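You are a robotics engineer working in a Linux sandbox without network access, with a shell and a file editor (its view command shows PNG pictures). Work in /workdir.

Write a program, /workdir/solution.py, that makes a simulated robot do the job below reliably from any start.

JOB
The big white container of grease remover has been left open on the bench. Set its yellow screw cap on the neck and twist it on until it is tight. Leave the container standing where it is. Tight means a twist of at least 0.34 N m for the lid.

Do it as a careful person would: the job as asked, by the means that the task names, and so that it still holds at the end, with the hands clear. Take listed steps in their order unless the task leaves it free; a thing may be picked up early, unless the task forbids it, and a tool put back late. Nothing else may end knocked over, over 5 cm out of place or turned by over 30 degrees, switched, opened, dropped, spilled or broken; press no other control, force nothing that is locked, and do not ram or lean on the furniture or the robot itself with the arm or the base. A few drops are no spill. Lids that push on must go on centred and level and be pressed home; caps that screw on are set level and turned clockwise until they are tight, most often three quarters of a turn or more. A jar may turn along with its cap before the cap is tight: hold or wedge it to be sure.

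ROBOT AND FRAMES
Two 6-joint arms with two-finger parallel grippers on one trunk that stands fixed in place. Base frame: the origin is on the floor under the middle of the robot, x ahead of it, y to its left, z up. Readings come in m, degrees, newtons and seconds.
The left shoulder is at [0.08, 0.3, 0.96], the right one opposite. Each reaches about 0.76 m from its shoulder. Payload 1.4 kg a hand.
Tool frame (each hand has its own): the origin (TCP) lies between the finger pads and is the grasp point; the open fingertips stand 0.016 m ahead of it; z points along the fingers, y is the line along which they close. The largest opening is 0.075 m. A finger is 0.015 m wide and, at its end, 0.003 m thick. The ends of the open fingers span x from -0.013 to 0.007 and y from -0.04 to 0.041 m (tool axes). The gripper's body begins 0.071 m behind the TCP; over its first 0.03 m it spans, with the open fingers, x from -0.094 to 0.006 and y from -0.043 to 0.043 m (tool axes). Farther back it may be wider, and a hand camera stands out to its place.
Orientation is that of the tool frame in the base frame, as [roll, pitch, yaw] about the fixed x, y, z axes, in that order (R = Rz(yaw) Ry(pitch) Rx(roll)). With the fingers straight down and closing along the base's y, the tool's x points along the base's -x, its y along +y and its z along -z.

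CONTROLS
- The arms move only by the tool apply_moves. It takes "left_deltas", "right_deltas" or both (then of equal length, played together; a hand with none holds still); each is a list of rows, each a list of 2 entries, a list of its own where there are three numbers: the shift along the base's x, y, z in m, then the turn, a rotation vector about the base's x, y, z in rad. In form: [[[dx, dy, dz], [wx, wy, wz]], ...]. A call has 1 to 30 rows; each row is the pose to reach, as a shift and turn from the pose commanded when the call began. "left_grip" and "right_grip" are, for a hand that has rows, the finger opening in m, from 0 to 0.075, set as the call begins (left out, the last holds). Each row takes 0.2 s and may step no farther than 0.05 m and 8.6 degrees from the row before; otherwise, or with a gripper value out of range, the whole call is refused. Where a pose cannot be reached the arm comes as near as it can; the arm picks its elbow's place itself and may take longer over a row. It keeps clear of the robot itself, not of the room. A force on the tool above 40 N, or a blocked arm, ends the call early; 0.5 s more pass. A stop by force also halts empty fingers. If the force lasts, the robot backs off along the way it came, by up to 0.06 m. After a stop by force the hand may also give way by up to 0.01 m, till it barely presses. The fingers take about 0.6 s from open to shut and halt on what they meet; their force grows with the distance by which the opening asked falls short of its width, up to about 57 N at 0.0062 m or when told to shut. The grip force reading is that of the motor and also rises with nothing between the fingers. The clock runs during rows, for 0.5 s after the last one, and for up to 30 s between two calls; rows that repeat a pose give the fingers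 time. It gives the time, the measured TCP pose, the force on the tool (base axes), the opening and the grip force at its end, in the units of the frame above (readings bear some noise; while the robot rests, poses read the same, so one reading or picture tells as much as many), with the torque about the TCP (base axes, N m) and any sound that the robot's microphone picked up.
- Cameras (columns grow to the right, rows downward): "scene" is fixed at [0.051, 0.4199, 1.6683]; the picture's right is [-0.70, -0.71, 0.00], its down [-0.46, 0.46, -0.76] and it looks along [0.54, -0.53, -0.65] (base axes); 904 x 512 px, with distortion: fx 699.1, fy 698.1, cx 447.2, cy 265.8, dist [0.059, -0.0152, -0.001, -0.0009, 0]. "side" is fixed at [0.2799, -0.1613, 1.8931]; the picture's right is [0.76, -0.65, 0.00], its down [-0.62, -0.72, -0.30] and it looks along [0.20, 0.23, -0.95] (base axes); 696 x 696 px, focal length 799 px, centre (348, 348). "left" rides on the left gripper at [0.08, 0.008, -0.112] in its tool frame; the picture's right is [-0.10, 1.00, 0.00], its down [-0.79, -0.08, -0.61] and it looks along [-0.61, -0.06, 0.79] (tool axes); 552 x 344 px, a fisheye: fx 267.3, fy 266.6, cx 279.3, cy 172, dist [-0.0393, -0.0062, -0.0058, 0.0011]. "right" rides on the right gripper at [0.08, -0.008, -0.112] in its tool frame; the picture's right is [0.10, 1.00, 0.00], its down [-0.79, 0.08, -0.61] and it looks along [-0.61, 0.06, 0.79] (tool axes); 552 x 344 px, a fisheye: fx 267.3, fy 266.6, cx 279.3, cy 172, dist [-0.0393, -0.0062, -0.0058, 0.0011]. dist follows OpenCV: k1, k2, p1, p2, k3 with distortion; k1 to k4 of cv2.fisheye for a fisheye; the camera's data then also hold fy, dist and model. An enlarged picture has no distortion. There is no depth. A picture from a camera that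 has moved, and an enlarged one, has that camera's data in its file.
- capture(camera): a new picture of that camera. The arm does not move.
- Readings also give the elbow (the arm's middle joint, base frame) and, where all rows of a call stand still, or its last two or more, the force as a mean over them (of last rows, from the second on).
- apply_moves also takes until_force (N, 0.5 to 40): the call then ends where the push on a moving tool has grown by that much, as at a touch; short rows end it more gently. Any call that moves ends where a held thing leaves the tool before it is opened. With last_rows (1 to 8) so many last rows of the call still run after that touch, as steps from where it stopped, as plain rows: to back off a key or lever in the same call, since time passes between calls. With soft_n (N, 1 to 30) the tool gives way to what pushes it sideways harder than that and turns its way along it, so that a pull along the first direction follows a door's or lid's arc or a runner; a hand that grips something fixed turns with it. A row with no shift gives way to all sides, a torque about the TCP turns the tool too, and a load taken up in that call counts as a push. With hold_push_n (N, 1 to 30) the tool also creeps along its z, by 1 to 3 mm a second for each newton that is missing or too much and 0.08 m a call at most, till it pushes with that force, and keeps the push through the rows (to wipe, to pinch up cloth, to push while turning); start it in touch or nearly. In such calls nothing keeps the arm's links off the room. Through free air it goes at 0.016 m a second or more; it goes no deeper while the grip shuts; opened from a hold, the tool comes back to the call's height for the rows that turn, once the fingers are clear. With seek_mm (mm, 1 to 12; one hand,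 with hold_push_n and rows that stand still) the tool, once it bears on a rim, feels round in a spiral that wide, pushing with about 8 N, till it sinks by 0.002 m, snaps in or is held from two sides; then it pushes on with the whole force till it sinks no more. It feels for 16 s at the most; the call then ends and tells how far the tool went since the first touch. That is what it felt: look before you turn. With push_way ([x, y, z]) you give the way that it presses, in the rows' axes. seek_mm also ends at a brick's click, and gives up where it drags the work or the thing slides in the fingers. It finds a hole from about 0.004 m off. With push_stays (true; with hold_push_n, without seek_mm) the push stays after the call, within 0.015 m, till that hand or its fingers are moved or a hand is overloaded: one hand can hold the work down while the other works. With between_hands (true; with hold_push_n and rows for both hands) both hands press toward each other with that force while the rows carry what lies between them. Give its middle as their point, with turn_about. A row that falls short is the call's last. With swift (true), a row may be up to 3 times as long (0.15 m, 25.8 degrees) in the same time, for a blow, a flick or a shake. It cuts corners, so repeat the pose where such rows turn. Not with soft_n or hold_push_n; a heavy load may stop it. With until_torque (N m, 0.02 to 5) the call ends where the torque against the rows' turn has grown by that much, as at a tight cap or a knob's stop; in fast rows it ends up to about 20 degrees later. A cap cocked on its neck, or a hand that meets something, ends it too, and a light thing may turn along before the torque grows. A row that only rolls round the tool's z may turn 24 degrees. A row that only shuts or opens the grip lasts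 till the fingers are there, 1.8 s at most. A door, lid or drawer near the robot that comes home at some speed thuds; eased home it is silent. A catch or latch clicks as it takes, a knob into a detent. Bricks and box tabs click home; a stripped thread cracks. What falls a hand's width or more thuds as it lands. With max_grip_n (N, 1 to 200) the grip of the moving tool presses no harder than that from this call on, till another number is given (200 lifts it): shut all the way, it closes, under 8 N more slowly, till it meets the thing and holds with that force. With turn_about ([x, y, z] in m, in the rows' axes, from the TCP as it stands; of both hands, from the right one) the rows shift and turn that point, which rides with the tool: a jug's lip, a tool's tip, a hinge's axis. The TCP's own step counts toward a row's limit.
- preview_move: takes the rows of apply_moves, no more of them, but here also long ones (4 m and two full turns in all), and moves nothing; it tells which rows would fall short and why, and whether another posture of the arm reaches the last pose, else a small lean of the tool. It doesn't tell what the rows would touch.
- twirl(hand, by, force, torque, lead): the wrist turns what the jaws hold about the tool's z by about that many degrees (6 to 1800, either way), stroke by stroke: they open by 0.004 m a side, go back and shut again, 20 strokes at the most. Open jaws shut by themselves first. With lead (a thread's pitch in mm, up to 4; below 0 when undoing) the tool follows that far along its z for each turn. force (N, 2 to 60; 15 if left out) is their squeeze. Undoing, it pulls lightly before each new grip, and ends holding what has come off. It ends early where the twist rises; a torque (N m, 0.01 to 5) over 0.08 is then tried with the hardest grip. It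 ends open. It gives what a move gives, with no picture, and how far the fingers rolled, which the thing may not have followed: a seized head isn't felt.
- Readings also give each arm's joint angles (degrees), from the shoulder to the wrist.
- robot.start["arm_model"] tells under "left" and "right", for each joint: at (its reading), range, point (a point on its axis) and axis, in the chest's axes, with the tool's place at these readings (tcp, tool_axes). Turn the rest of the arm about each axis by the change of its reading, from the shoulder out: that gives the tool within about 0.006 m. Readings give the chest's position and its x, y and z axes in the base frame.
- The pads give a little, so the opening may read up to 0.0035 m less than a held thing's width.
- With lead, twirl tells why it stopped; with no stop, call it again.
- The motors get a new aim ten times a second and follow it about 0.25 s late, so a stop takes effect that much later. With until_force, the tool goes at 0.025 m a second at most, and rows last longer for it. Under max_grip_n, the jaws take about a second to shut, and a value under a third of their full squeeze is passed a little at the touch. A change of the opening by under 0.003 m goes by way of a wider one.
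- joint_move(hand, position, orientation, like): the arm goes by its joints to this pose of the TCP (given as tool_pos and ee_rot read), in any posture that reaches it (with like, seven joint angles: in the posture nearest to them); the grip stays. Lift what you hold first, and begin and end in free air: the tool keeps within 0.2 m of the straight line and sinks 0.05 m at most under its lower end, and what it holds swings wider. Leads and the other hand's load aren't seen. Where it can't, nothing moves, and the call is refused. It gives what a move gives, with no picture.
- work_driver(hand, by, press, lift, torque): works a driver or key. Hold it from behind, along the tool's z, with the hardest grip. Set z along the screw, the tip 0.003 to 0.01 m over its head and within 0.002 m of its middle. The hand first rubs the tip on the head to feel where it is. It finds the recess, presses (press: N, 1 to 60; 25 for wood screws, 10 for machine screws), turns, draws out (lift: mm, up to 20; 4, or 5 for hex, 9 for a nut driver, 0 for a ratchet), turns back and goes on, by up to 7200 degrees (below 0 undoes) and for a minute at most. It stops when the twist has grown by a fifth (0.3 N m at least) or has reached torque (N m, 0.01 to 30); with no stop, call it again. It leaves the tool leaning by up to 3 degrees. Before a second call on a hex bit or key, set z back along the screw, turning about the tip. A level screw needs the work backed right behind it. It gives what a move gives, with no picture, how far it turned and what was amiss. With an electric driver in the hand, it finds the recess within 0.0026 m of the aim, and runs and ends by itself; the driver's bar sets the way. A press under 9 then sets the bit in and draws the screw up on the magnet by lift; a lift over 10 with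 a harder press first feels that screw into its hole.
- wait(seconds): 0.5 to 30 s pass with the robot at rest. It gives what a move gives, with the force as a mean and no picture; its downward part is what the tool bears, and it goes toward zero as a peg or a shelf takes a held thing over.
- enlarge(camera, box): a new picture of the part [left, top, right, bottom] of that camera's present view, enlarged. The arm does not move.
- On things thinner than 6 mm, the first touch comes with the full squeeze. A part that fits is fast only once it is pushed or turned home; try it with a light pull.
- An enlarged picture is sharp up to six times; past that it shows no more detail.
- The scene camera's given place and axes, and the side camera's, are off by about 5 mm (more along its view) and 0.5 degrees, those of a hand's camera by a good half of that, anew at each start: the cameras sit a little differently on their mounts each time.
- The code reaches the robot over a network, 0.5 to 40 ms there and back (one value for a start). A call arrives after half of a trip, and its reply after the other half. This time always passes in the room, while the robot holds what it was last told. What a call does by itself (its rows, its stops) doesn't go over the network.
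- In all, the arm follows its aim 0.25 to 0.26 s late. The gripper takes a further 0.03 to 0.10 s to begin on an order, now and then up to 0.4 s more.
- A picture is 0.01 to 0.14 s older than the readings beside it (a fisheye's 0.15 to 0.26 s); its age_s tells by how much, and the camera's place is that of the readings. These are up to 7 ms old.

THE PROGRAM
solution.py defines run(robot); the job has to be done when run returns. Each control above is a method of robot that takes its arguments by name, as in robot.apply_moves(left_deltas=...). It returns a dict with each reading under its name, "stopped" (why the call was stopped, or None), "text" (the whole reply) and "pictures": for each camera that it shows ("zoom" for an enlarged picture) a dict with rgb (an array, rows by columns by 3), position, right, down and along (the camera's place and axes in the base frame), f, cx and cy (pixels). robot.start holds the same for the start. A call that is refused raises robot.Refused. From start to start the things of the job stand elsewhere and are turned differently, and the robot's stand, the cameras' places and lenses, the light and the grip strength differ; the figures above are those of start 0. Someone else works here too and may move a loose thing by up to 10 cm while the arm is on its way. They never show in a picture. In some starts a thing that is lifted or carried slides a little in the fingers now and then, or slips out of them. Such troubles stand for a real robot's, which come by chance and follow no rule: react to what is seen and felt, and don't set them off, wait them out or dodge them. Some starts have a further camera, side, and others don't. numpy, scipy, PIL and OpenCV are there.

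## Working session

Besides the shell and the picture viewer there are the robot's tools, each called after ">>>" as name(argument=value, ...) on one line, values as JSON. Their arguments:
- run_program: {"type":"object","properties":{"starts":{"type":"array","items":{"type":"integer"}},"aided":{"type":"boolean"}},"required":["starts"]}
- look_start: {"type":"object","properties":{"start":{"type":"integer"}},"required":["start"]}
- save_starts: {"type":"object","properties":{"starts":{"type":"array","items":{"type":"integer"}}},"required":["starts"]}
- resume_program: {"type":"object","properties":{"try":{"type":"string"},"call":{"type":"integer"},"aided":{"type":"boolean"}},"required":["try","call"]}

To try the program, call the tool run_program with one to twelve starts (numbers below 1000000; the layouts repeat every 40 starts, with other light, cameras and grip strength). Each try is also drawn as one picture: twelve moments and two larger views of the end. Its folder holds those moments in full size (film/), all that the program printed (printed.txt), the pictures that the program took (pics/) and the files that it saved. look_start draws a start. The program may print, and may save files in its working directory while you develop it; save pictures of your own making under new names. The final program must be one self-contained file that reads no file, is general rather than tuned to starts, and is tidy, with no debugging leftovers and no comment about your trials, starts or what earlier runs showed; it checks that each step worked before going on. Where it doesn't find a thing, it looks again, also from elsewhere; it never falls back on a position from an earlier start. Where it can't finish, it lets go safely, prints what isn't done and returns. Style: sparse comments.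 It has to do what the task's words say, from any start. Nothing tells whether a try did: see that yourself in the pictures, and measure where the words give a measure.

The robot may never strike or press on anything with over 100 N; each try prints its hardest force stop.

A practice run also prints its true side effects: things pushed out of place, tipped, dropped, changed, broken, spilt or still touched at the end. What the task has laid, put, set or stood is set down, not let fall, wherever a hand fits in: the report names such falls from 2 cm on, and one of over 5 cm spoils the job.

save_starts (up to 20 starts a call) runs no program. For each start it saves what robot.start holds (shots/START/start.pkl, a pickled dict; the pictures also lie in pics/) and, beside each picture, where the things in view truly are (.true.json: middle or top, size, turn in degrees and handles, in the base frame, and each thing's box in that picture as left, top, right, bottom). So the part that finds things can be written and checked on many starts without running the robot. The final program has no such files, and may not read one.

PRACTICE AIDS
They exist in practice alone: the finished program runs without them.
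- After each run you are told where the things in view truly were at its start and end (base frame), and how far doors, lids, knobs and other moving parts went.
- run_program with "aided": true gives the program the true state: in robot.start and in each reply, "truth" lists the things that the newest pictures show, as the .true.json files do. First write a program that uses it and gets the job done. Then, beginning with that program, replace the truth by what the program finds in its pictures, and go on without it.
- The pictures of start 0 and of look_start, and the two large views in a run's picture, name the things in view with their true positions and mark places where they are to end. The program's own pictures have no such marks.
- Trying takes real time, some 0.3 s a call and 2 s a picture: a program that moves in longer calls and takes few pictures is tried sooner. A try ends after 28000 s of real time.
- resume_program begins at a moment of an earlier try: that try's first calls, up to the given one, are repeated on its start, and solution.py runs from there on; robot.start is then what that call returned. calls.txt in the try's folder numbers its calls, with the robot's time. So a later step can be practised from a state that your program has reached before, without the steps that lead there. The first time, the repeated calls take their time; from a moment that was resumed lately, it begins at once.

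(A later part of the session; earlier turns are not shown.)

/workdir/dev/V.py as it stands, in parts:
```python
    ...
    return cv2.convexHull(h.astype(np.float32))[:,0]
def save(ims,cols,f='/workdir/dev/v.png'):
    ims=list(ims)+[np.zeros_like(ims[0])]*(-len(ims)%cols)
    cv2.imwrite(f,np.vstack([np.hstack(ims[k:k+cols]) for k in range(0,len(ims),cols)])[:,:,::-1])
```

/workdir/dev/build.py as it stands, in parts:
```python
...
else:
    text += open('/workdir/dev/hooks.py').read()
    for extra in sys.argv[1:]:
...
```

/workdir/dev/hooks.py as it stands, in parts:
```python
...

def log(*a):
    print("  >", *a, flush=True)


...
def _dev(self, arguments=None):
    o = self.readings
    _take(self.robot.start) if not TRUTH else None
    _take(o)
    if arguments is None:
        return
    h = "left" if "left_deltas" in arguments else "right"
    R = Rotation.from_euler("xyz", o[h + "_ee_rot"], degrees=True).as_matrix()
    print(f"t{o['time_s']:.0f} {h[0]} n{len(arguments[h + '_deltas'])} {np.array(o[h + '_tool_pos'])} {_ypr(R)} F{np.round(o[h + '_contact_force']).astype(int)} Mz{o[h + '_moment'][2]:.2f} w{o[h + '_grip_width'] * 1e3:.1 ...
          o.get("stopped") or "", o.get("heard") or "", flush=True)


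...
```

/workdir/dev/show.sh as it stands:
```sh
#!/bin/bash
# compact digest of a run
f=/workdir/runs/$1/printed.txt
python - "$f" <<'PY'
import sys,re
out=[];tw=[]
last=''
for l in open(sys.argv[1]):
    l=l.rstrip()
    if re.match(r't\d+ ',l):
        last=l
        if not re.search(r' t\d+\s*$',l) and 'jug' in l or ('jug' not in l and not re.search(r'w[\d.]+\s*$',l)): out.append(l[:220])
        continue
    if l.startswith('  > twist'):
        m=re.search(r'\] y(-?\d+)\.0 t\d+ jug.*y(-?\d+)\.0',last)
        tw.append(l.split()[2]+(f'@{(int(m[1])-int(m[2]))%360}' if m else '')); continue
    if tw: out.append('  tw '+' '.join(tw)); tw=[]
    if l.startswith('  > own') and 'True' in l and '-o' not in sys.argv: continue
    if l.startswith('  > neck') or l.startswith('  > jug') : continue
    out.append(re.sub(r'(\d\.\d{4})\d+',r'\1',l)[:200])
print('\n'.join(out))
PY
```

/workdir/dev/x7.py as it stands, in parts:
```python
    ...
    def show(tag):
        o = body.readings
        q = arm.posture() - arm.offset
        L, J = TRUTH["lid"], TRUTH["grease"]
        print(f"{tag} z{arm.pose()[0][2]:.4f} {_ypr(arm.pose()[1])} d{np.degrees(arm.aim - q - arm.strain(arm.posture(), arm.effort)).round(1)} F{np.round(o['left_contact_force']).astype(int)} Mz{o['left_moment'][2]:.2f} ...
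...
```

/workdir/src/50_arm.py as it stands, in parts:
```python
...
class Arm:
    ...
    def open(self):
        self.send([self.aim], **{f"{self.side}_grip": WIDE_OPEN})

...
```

```bash
cd /workdir; python - <<'EOF'
s=open('dev/hooks.py').read()
s=s.replace('''def log(*a):
    print("  >", *a, flush=True)
''','''_print, _file = print, open("log.txt", "a")


def note(*a, **k):
    _print(*a, file=_file, flush=True)


def print(*a, **k):
    note(*a)
    _print(*a)


def log(*a):
    note("  >", *a)
''').replace('''    print(f"t{o['time_s']''','''    note(f"t{o['time_s']''')
open('dev/hooks.py','w').write(s)
s=open('dev/show.sh').read()
s=s.replace('f=/workdir/runs/$1/printed.txt','f=/workdir/runs/$1/log.txt; [ -f $f ] || f=/workdir/runs/$1/printed.txt')
open('dev/show.sh','w').write(s)
EOF
for s in 0 1 2 3 4 5 8 18 20 23 24 29; do echo "== $s: $(grep -E '^Setback' runs/029_start$s/printed.txt | cut -c9-60 | uniq -c | tr '\n' ';')"; done; echo; grep -E "own|calibrate|stage|plan|Setback" runs/029_start0/printed.txt | head -30 | cut -c1-170
```

```text
== 0:       7  the cap is not where it was seen.;
== 1:       4  the cap is not where it was seen.;      1  stopped in row 4 (left hand): the arm was blocked; ;
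== 2:       3  the cap is not where it was seen.;
== 3: 
== 4:       1  stopped in row 4 (left hand): the arm was blocked; ;      6  the cap is not where it was seen.;
== 5: 
== 8: 
== 18: 
== 20:       7  the cap in the hand is not clearly seen.;
== 23:       7  the cap in the hand is not clearly seen.;
== 24:       2  the cap is not where it was seen.;      1  the container has been moved.;      1  the cap is not where it was seen.;      1  stopped in row 9 (left hand): the arm was blocked; ;      2  stopped in row 3 (left hand): the arm was blocked (;
== 29: 

  > plan left 8 None
  > stage right 47 66.79693585840513 [ 0.528 -0.06   0.811] 27.12532367933776
  > own right True 1.0 [ 0.5858 -0.0389  0.8124] d [  75.3  -10.2 -113.4] tilt [0.4 1.1] 
  > calibrate right [-13.3  -2.   -1.4] [-0.6 -0.6  1.1  1.6 -1.8 -1.9] [0.3 0.2 0.  0.7 0.6]
  > own right True 1.0 [ 0.5759 -0.0424  0.812 ] d [  6.   -4.9 -49.1] tilt [0.5 0. ] 
  > calibrate right [-3.4  1.5 -1. ] [-0.6 -0.8  1.7  1.6 -2.7 -2.9] [0.2 0.1 0.  0.4 0.3]
  > own right True 0.92 [ 0.5769 -0.0408  0.8398] d [ 3.1 -0.3 -6.7] tilt [0.2 0.8] 
  > own right True 0.95 [ 0.5258 -0.061   0.8377] d [ 3.3 -0.5 -6.9] tilt [-0.   0.4] 
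  > plan left 8 -21.17619014246015
  > own left True 0.98 [ 0.5368 -0.0625  0.8063] d [117.6  -4.5 -87.5] tilt [ 1.  -0.3] 
  > calibrate left [-10.6   9.    4.7] [ 1.1 -2.5  2.9 -0.5  2.2  1.2] [ 0.9 -0.5 -0.1  0.8 -0.5]
  > own left True 0.43 [ 0.4906 -0.0439  0.8233] d [-14.8  -4.8 -30.9] tilt [1.8 2.1] 
Setback: the cap is not where it was seen.
  > plan left 8 -21.17250186244801
  > own left True 0.98 [ 0.5371 -0.0625  0.8062] d [117.   -4.2 -86.4] tilt [ 1.  -0.3] 
  > calibrate left [-10.8   9.1   4.8] [ 1.1 -2.5  3.  -0.5  2.2  1.2] [ 0.9 -0.5 -0.1  0.8 -0.5]
  > own left True 0.45 [ 0.4893 -0.0442  0.8231] d [-13.2  -2.7 -30. ] tilt [1.8 1.8] 
Setback: the cap is not where it was seen.
  > plan left 8 -21.162624000218322
  > own left True 0.98 [ 0.5368 -0.0625  0.8064] d [117.9  -4.4 -86.2] tilt [ 1.  -0.3] 
  > calibrate left [-10.4   9.1   4.6] [ 1.1 -2.4  2.9 -0.6  2.2  1.2] [ 0.8 -0.5 -0.1  0.8 -0.5]
  > own left True 0.46 [ 0.4921 -0.0447  0.8226] d [-13.1  -2.8 -30.3] tilt [1.2 2.1] 
Setback: the cap is not where it was seen.
  > plan left 8 -21.15992381039949
  > own left True 0.96 [ 0.5363 -0.0623  0.8064] d [117.3  -4.  -87.5] tilt [ 1.1 -0.3] 
  > calibrate left [-9.8  8.9  4.6] [ 1.1 -2.3  2.9 -0.7  2.2  1.2] [ 0.8 -0.5 -0.1  0.9 -0.5]
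  > own left True 0.46 [ 0.4942 -0.0452  0.8223] d [-11.2  -3.2 -30. ] tilt [0.9 2.1] 
Setback: the cap is not where it was seen.
  > plan left 8 -21.1476378888862
  > own left True 0.98 [ 0.5372 -0.0625  0.8062] d [119.3  -5.1 -84.6] tilt [ 1.  -0.4] 
```

```bash
cd /workdir; cat > dev/pics.py <<'EOF'
import sys, glob, cv2, numpy as np
# pics.py cols height run:idx,idx ...
cols, H = int(sys.argv[1]), int(sys.argv[2]); ims=[]
for a in sys.argv[3:]:
    run, idx = a.split(':')
    for i in idx.split(','):
        f = glob.glob(f'/workdir/runs/{run}/{i}') if '.png' in i else glob.glob(f'/workdir/runs/{run}/pics/{int(i):03d}_*.png')
        im = cv2.imread(f[0]); k=H/im.shape[0]; im=cv2.resize(im,None,fx=k,fy=k,interpolation=cv2.INTER_AREA)[:H]
        cv2.putText(im, run[4:]+' '+f[0].split('/')[-1][:-4], (3,14), 0, .45, (0,0,255), 1); ims.append(im)
rows=[np.hstack(ims[k:k+cols]) for k in range(0,len(ims),cols)]; W=max(r.shape[1] for r in rows)
cv2.imwrite('/workdir/dev/v.png', np.vstack([np.pad(r,((0,0),(0,W-r.shape[1]),(0,0))) for r in rows]))
EOF
ls runs/029_start0/pics | grep png | tr '\n' ' ' | cut -c1-900; echo; head -50 runs/029_start0/calls.txt | cut -c1-100 | tail -8; grep -E "own|Setback" runs/029_start{1,2,24}/printed.txt | grep -B2 Setback | cut -c6-170
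```

```text
000_left.png 000_right.png 000_scene.png 000_side.png 001_side.png 002_scene.png 003_zoom.png 004_zoom.png 007_side.png 009_zoom.png 010_side.png 011_right.png 012_zoom.png 016_right.png 017_zoom.png 023_right.png 024_zoom.png 025_side.png 026_zoom.png 030_right.png 031_zoom.png 038_side.png 039_scene.png 041_zoom.png 042_zoom.png 047_side.png 049_zoom.png 050_right.png 051_zoom.png 052_zoom.png 055_side.png 057_zoom.png 058_side.png 059_left.png 060_zoom.png 064_left.png 065_zoom.png 075_side.png 076_scene.png 078_zoom.png 079_zoom.png 084_side.png 086_zoom.png 087_right.png 088_zoom.png 089_zoom.png 092_side.png 094_zoom.png 095_side.png 096_left.png 097_zoom.png 101_left.png 102_zoom.png 111_side.png 112_scene.png 114_zoom.png 115_zoom.png 119_side.png 122_zoom.png 123_right.png 124_zoom.png 125_zoom.png 127_side.png 130_zoom.png 131_side.png 132_left.png 133_zoom.png 136_left.png 137

43 50.8 s capture
44 51.0 s enlarge
45 51.4 s enlarge
46 57.1 s apply_moves
47 57.1 s capture
48 59.1 s wait
49 59.1 s enlarge
50 59.2 s capture
029_start1/printed.txt:  > own left True 0.97 [0.5846 0.1239 0.7964] d [102.2  -3.5 -95.9] tilt [2.5 2.6] 
029_start1/printed.txt:  > own left True 0.52 [0.5674 0.1273 0.8197] d [  2.7  -5.9 -33.3] tilt [1.2 1.1] 
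029_start1/printed.txt:Setback: the cap is not where it was seen.
029_start1/printed.txt:  > own left True 0.98 [0.5922 0.1262 0.7987] d [109.4   0.  -92.2] tilt [ 1.8 -2.6] 
029_start1/printed.txt:  > own left False 0.27 [0.5613 0.1279 0.8202] d [ -5.   -7.  -32.7] tilt [-1.  -2.3] [np.float64(0.0)]
029_start1/printed.txt:Setback: the cap is not where it was seen.
029_start1/printed.txt:  > own left True 0.99 [0.5925 0.1267 0.7997] d [108.9   2.7 -91.9] tilt [ 1.7 -2.5] 
029_start1/printed.txt:  > own left True 0.38 [0.5656 0.1288 0.8195] d [  2.   -5.4 -32.9] tilt [1.1 0.5] 
029_start1/printed.txt:Setback: the cap is not where it was seen.
029_start1/printed.txt:  > own left True 1.0 [0.5922 0.1263 0.799 ] d [108.1   0.4 -91.9] tilt [ 1.8 -2.6] 
029_start1/printed.txt:  > own left True 0.48 [0.5652 0.1276 0.8206] d [  0.7  -6.2 -33.7] tilt [0.8 1.4] 
029_start1/printed.txt:Setback: the cap is not where it was seen.

029_start1/printed.txt:  > own left True 0.42 [0.6765 0.2796 1.0786] d [ 5.9 -1.9  2.7] tilt [ 1.3 -1.1] 
029_start1/printed.txt:  > own left True 0.5 [0.6758 0.2877 1.0778] d [ 4.7  0.5 -1.3] tilt [0.3 0.7] 
029_start1/printed.txt:Setback: stopped in row 4 (left hand): the arm was blocked; the commanded pose is now the measured one.

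029_start2/printed.txt:  > own left True 0.99 [ 0.6236 -0.1395  0.8173] d [102.6   3.5 -76.2] tilt [-0.5 -1.4] 
029_start2/printed.txt:  > own left True 0.48 [ 0.5914 -0.1274  0.8187] d [-12.3   0.9 -35.8] tilt [1.6 2.7] 
029_start2/printed.txt:Setback: the cap is not where it was seen.
029_start2/printed.txt:  > own left True 0.99 [ 0.6236 -0.14    0.8172] d [102.6   6.3 -73.7] tilt [-0.5 -1.4] 
029_start2/printed.txt:  > own left True 0.5 [ 0.5954 -0.1289  0.8181] d [ -8.6   3.2 -36.1] tilt [0.5 2.8] 
029_start2/printed.txt:Setback: the cap is not where it was seen.

029_start2/printed.txt:  > own left True 0.8 [0.6217 0.126  1.1237] d [-0.6  2.6  0.3] tilt [ 3.3 -0.6] 
029_start2/printed.txt:  > own left False 0.05 [0.7146 0.0841 1.0806] d [15.9  1.5  2. ] tilt [0.  0.2] [np.float64(0.0)]
029_start2/printed.txt:Setback: the cap is not where it was seen.

029_start24/printed.txt:  > own left True 0.99 [ 0.5402 -0.0604  0.8117] d [110.   -2.4 -79.7] tilt [0.3 7.4] 
029_start24/printed.txt:  > own left True 0.44 [ 0.5115 -0.0456  0.8188] d [ -8.9   2.2 -36.8] tilt [2.  1.7] 
029_start24/printed.txt:Setback: the cap is not where it was seen.
029_start24/printed.txt:  > own left False 0.0 [ 0.539  -0.0576  0.811 ] d [ 400.1 -174.   -14.6] tilt [0. 0.] 
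029_start24/printed.txt:Setback: the cap is not where it was seen.
029_start24/printed.txt:Setback: the container has been moved.
029_start24/printed.txt:  > own left False 0.0 [ 0.5396 -0.0574  0.811 ] d [ 418.1 -207.4    7.5] tilt [0. 0.] 
029_start24/printed.txt:Setback: the cap is not where it was seen.
029_start24/printed.txt:Setback: stopped in row 9 (left hand): the arm was blocked; the commanded pose is now the measured one.
029_start24/printed.txt:Setback: stopped in row 3 (left hand): the arm was blocked (forearm on something outside); the commanded pose is now the measured one.
029_start24/printed.txt:Setback: stopped in row 3 (left hand): the arm was blocked (forearm on something outside); the commanded pose is now the measured one.
```

```bash
cd /workdir; python dev/pics.py 4 260 029_start0:59,60,64,65; grep -n "t6[0-9] l\|t7[0-9] l" runs/029_start0/printed.txt | head -5 | cut -c1-170; cat runs/029_start0/pics/064_left.json | tr -d ' \n' | cut -c1-600; echo; sed -n 58,68p runs/029_start0/calls.txt
```

```text
46:t62 l n9 [ 0.5174 -0.0473  0.847 ] [-22.5  26.2  -0.1] F[-3  1  2] Mz0.04 w75.1 lid [0.534 -0.059 0.811] y-130.0 t0 jug[0.601 0.112] y92.0 t0  
51:t71 l n2 [ 0.5175 -0.0479  0.8479] [-22.5  26.2  -0.2] F[ 0 -1 -1] Mz-0.01 w75.1 lid [0.534 -0.059 0.811] y-130.0 t0 jug[0.601 0.112] y92.0 t0  
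52:t72 l n1 [ 0.5177 -0.0477  0.8477] [-22.5  26.2  -0.2] F[ 0  0 -2] Mz0.03 w75.1 lid [0.534 -0.059 0.811] y-130.0 t0 jug[0.601 0.112] y92.0 t0  
53:t74 l n9 [ 0.4518 -0.0255  0.9115] [-22.3  25.6  -0.3] F[ 3 -3 -1] Mz-0.07 w75.1 lid [0.534 -0.059 0.811] y-130.0 t0 jug[0.601 0.112] y92.0 t0  
{"position":[0.3962,0.0114,0.8253],"right":[0.4203,0.9034,0.0845],"down":[-0.2141,0.0082,0.9767],"along":[0.8817,-0.4286,0.1969],"f":267.3,"cx":279.3,"cy":172.0,"fy":266.6,"dist":[-0.0393,-0.0062,-0.0058,0.0011],"model":"fisheye","age_s":0.223}

58 70.2 s apply_moves
59 71.1 s apply_moves
60 71.8 s apply_moves
61 74.2 s apply_moves
62 79.5 s apply_moves
63 79.5 s capture
64 79.6 s capture
65 81.6 s wait
66 81.6 s enlarge
67 83.3 s enlarge
68 86.5 s apply_moves
```

View /workdir/dev/v.png

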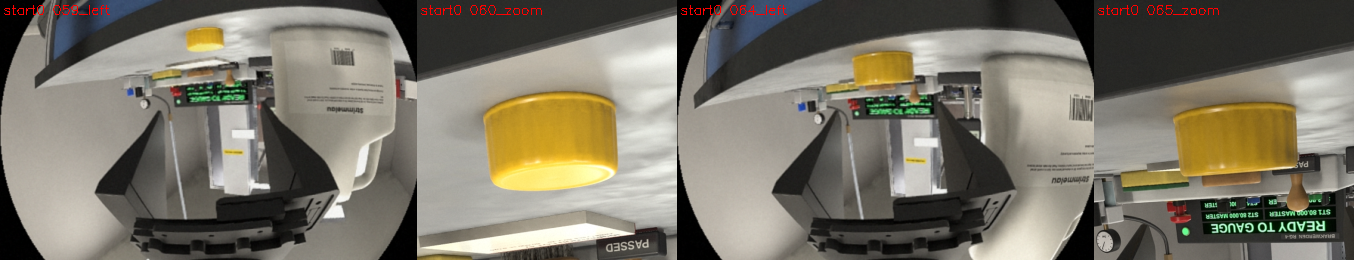

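```bash
cd /workdir; grep -E "held|Setback" runs/029_start20/printed.txt | head -6 | cut -c1-190;  grep -E "held|Setback" runs/029_start23/printed.txt | head -4 | cut -c1-190; ls runs/029_start20 runs/029_start23 | tr '\n' ' '; echo; ls runs/029_start4/pics/*.png | tail -8 | xargs -n1 basename | tr '\n' ' '; grep -B12 -A3 "Setback" runs/029_start2/printed.txt | tail -17 | cut -c1-180; grep -B8 -A3 "blocked" runs/029_start4/printed.txt | head -12 | cut -c1-220; grep -B6 -A1 "blocked" runs/029_start1/printed.txt | head -8 | cut -c1-220
```

```text
  > held True [0.62 0.04 0.68] [-79.1  31.3  61. ] tilt [ 1.9 -2.7] 3.3 err 0.2 surprise [-5.5  8.3 11.6] 2.5 lid [0.639 0.113 1.131] y-98.0 t3 jug[0.718 0.082] y74.0 t0
  > held False [0.21 0.04 0.05] [11.   7.6 34.2] tilt [ 0.2 -0.6] 0.6 err 0.5 surprise [11.   7.7 -3.9] 0.7 lid rel[-1 4 34] y-98.0 t1 jug[0.718 0.082] y74.0 t0
Setback: the cap in the hand is not clearly seen.
  > held True [0.65 0.08 0.66] [-77.   28.7  62.6] tilt [-1.  -1.8] 2.0 err 0.2 surprise [-3.7  7.   7.1] 3.0 lid [0.641 0.111 1.133] y-97.0 t1 jug[0.718 0.082] y74.0 t0
  > held False [0.17 0.06 0.02] [11.2  7.3 35.7] tilt [-0.6 -0.3] 0.6 err 0.8 surprise [10.7  6.8 -2.3] 0.4 lid rel[-2 4 33] y-98.0 t1 jug[0.718 0.082] y74.0 t0
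Setback: the cap in the hand is not clearly seen.
  > held False [0.72 0.   0.71] [-75.9  22.4  52.1] tilt [ 0.7 -1.5] 1.6 err 0.2 surprise [-0.6 -2.9 -0.4] 1.6 lid rel[-76 22 54] y-99.0 t1 jug[0.722 0.083] y-3.0 t0
Setback: the cap in the hand is not clearly seen.
  > held False [0.73 0.   0.75] [-77.   22.7  54.2] tilt [ 0.7 -1.1] 1.2 err 0.2 surprise [-1.3 -3.8  1.5] 1.1 lid rel[-77 23 54] y-109.0 t1 jug[0.722 0.083] y-3.0 t0
Setback: the cap in the hand is not clearly seen.
runs/029_start20: calls.txt film film.png held_01.png held_02.png held_03.png held_04.png held_05.png held_06.png held_07.png held_08.png held_09.png held_10.png held_11.png held_12.png held_13.png held_14.png pics printed.txt solution.py standoff.pkl  runs/029_start23: calls.txt film film.png held_01.png held_02.png held_03.png held_04.png held_05.png held_06.png held_07.png pics printed.txt solution.py standoff.pkl 
301_side.png 302_scene.png 305_left.png 306_zoom.png 308_side.png 309_scene.png 312_left.png 313_zoom.png --
t148 l n4 [0.6963 0.095  1.1055] [-15.8  -1.6   1.2] F[ 1  1 -1] Mz-0.05 w46.4 lid rel[0 1 29] y-76.0 t2 jug[0.695 0.095] y-58.0 t0  
  > held True [0.45 0.39 0.71] [ 0.5  0.4 29.7] tilt [-0.4 -0.2] 0.4 err 0.2 surprise [-0.   0.  -0.3] 0.6 lid rel[0 1 29] y-76.0 t2 jug[0.695 0.095] y-58.0 t0
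t151 l n6 [0.6959 0.0943 1.0892] [-15.8  -1.5   0.8] F[-1  0  4] Mz-0.02 w46.4 lid rel[0 0 14] y-76.0 t2 jug[0.695 0.095] y-58.0 t0  
  > held True [0.46 0.29 0.71] [-0.2 -0.5 14.2] tilt [-0.3 -1.7] 1.8 err 0.2 surprise [-0.2 -0.2  1.1] 1.9 lid rel[0 0 14] y-76.0 t2 jug[0.695 0.095] y-58.0 t0
t157 l n17 [0.696  0.0941 1.0857] [-15.7  -1.4   1.1] F[1 1 3] Mz-0.02 w46.4 lid rel[1 0 11] y-76.0 t2 jug[0.694 0.095] y-58.0 t0  
  > held True [0.41 0.33 0.7 ] [-0.1 -0.3 11.3] tilt [ 0.1 -0.3] 0.3 err 0.2 surprise [-0.4 -0.1  1.4] 0.4 lid rel[1 0 11] y-76.0 t2 jug[0.694 0.095] y-58.0 t0
t160 l n4 [0.6959 0.0942 1.0818] [-15.8  -1.3   1.3] F[-4  1  1] Mz0.01 w46.4 lid rel[0 0 7] y-76.0 t0 jug[0.695 0.095] y-58.0 t0  
  > held True [0.49 0.36 0.66] [-0.1 -0.3  8.1] tilt [ 2.4 -0.9] 2.6 err 0.2 surprise [-0.3 -0.   2.2] 2.6 lid rel[0 0 7] y-76.0 t0 jug[0.695 0.095] y-58.0 t0
t162 l n3 [0.6965 0.0962 1.083 ] [-15.7  -1.4   1.5] F[-2 -1  0] Mz0.14 w46.4 lid rel[0 0 7] y-76.0 t0 jug[0.695 0.095] y-58.0 t0  
t163 l n1 [0.6963 0.095  1.0833] [-15.7  -1.4   1.6] F[-4  1 -2] Mz0.00 w74.5 lid rel[0 0 7] y-76.0 t0 jug[0.695 0.095] y-58.0 t0  
  > checkpoint seated call 137
  > own left False 0.05 [0.7146 0.0841 1.0806] d [15.9  1.5  2. ] tilt [0.  0.2] [np.float64(0.0)]
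Setback: the cap is not where it was seen.
t171 r n30 [ 0.4973 -0.2591  0.9267] [31.  66.9  4.1] F[3 2 0] Mz0.05 w0.0 lid rel[0 0 7] y-76.0 t0 jug[0.695 0.095] y-58.0 t0  
t173 r n7 [ 0.3903 -0.2992  0.8829] [-0.2 90.7  0.6] F[6 0 0] Mz0.07 w0.0 lid rel[0 0 7] y-76.0 t0 jug[0.695 0.095] y-58.0 t0  
t174 r n1 [ 0.3894 -0.2998  0.8833] [-0.4 91.   0.6] F[1 1 0] Mz0.01 w74.9 lid rel[0 0 7] y-76.0 t0 jug[0.695 0.095] y-58.0 t0  
t246 l n5 [0.7508 0.1234 1.0703] [0.8 1.3 1.7] F[ 5 -3  2] Mz0.27 w46.8 lid rel[0 0 5] y14.0 t0 jug[0.746 0.122] y171.0 t0  
  > twist 0.23 0.19 7
t247 l n4 [0.7518 0.1226 1.068 ] [-3.   1.9  1.8] F[ 4 -2  5] Mz0.26 w46.8 lid rel[0 0 5] y11.0 t0 jug[0.748 0.125] y168.0 t0  
  > twist 0.22 0.21 10
t248 l n4 [0.7523 0.1234 1.0679] [-5.7  1.6  1.7] F[ 2 -1  5] Mz0.37 w46.8 lid rel[0 0 5] y8.0 t0 jug[0.748 0.125] y168.0 t0  
  > twist 0.33 0.3 13
t250 l n4 [0.7527 0.1232 1.0679] [-8.6  1.8  1.9] F[ 3 -2  5] Mz0.41 w46.8 lid rel[1 0 5] y5.0 t0 jug[0.748 0.125] y167.0 t0  
  > twist 0.37 0.35 16
t252 l n4 [0.7541 0.125  1.0703] [-11.2   1.4   1.7] F[0 0 1] Mz0.03 w46.8 lid rel[0 0 5] y2.0 t0 jug[0.749 0.126] y166.0 t0 stopped in row 4 (left hand): the arm was blocked; the commanded pose is now the measured one 
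Setback: stopped in row 4 (left hand): the arm was blocked; the commanded pose is now the measured one.
t258 r n30 [ 0.5959 -0.222   0.9486] [45.2 47.  -6.8] F[7 0 1] Mz0.09 w0.0 lid rel[0 0 5] y2.0 t0 jug[0.749 0.126] y166.0 t0  
t261 r n11 [ 0.4017 -0.2998  0.8894] [ 4.8 89.  -0.7] F[ 4  2 -1] Mz0.06 w0.0 lid rel[0 0 5] y2.0 t0 jug[0.749 0.126] y166.0 t0  
t439 l n5 [0.6769 0.2839 1.0722] [15.3  9.4  2.5] F[ 6 -1  2] Mz0.34 w46.5 lid rel[0 0 5] y-17.0 t0 jug[0.672 0.284] y115.0 t0  
  > twist 0.28 0.22 7
t441 l n4 [0.6768 0.2832 1.0702] [12.2  9.7  2.4] F[ 9 -1  6] Mz0.42 w46.5 lid rel[0 0 5] y-20.0 t0 jug[0.672 0.284] y115.0 t0  
  > twist 0.36 0.32 10
t442 l n4 [0.6771 0.2821 1.0698] [ 9.4 10.   2.2] F[ 1 -2  3] Mz0.40 w46.5 lid rel[0 0 5] y-23.0 t0 jug[0.672 0.284] y115.0 t0  
  > twist 0.34 0.33 13
t444 l n4 [0.6775 0.2835 1.0718] [6.8 9.5 1.7] F[0 0 1] Mz0.05 w46.5 lid rel[0 0 5] y-26.0 t0 jug[0.672 0.284] y115.0 t0 stopped in row 4 (left hand): the arm was blocked; the commanded pose is now the measured one 
Setback: stopped in row 4 (left hand): the arm was blocked; the commanded pose is now the measured one.
```

```bash
cd /workdir; python dev/pics.py 2 260 029_start20:held_01.png,held_02.png 029_start23:held_01.png 029_start4:305,306; cp dev/v.png dev/v1.png; ls runs/029_start2/pics/*.png | xargs -n1 basename | sed -n '60,80p' | tr '\n' ' '; grep -n "" runs/029_start2/calls.txt | sed -n '135,142p'
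```

```text
119_zoom.png 120_zoom.png 121_zoom.png 124_zoom.png 125_zoom.png 126_zoom.png 130_zoom.png 131_zoom.png 132_zoom.png 135_zoom.png 136_zoom.png 137_zoom.png 140_zoom.png 141_zoom.png 142_zoom.png 146_zoom.png 147_zoom.png 148_zoom.png 151_zoom.png 152_zoom.png 153_zoom.png 135:135 162.5 s apply_moves
136:136 163.4 s apply_moves
137:137 164.4 s wait
138:138 164.4 s capture
139:139 171.1 s apply_moves
140:140 173.0 s apply_moves
141:141 174.1 s apply_moves
142:142 175.1 s apply_moves
```

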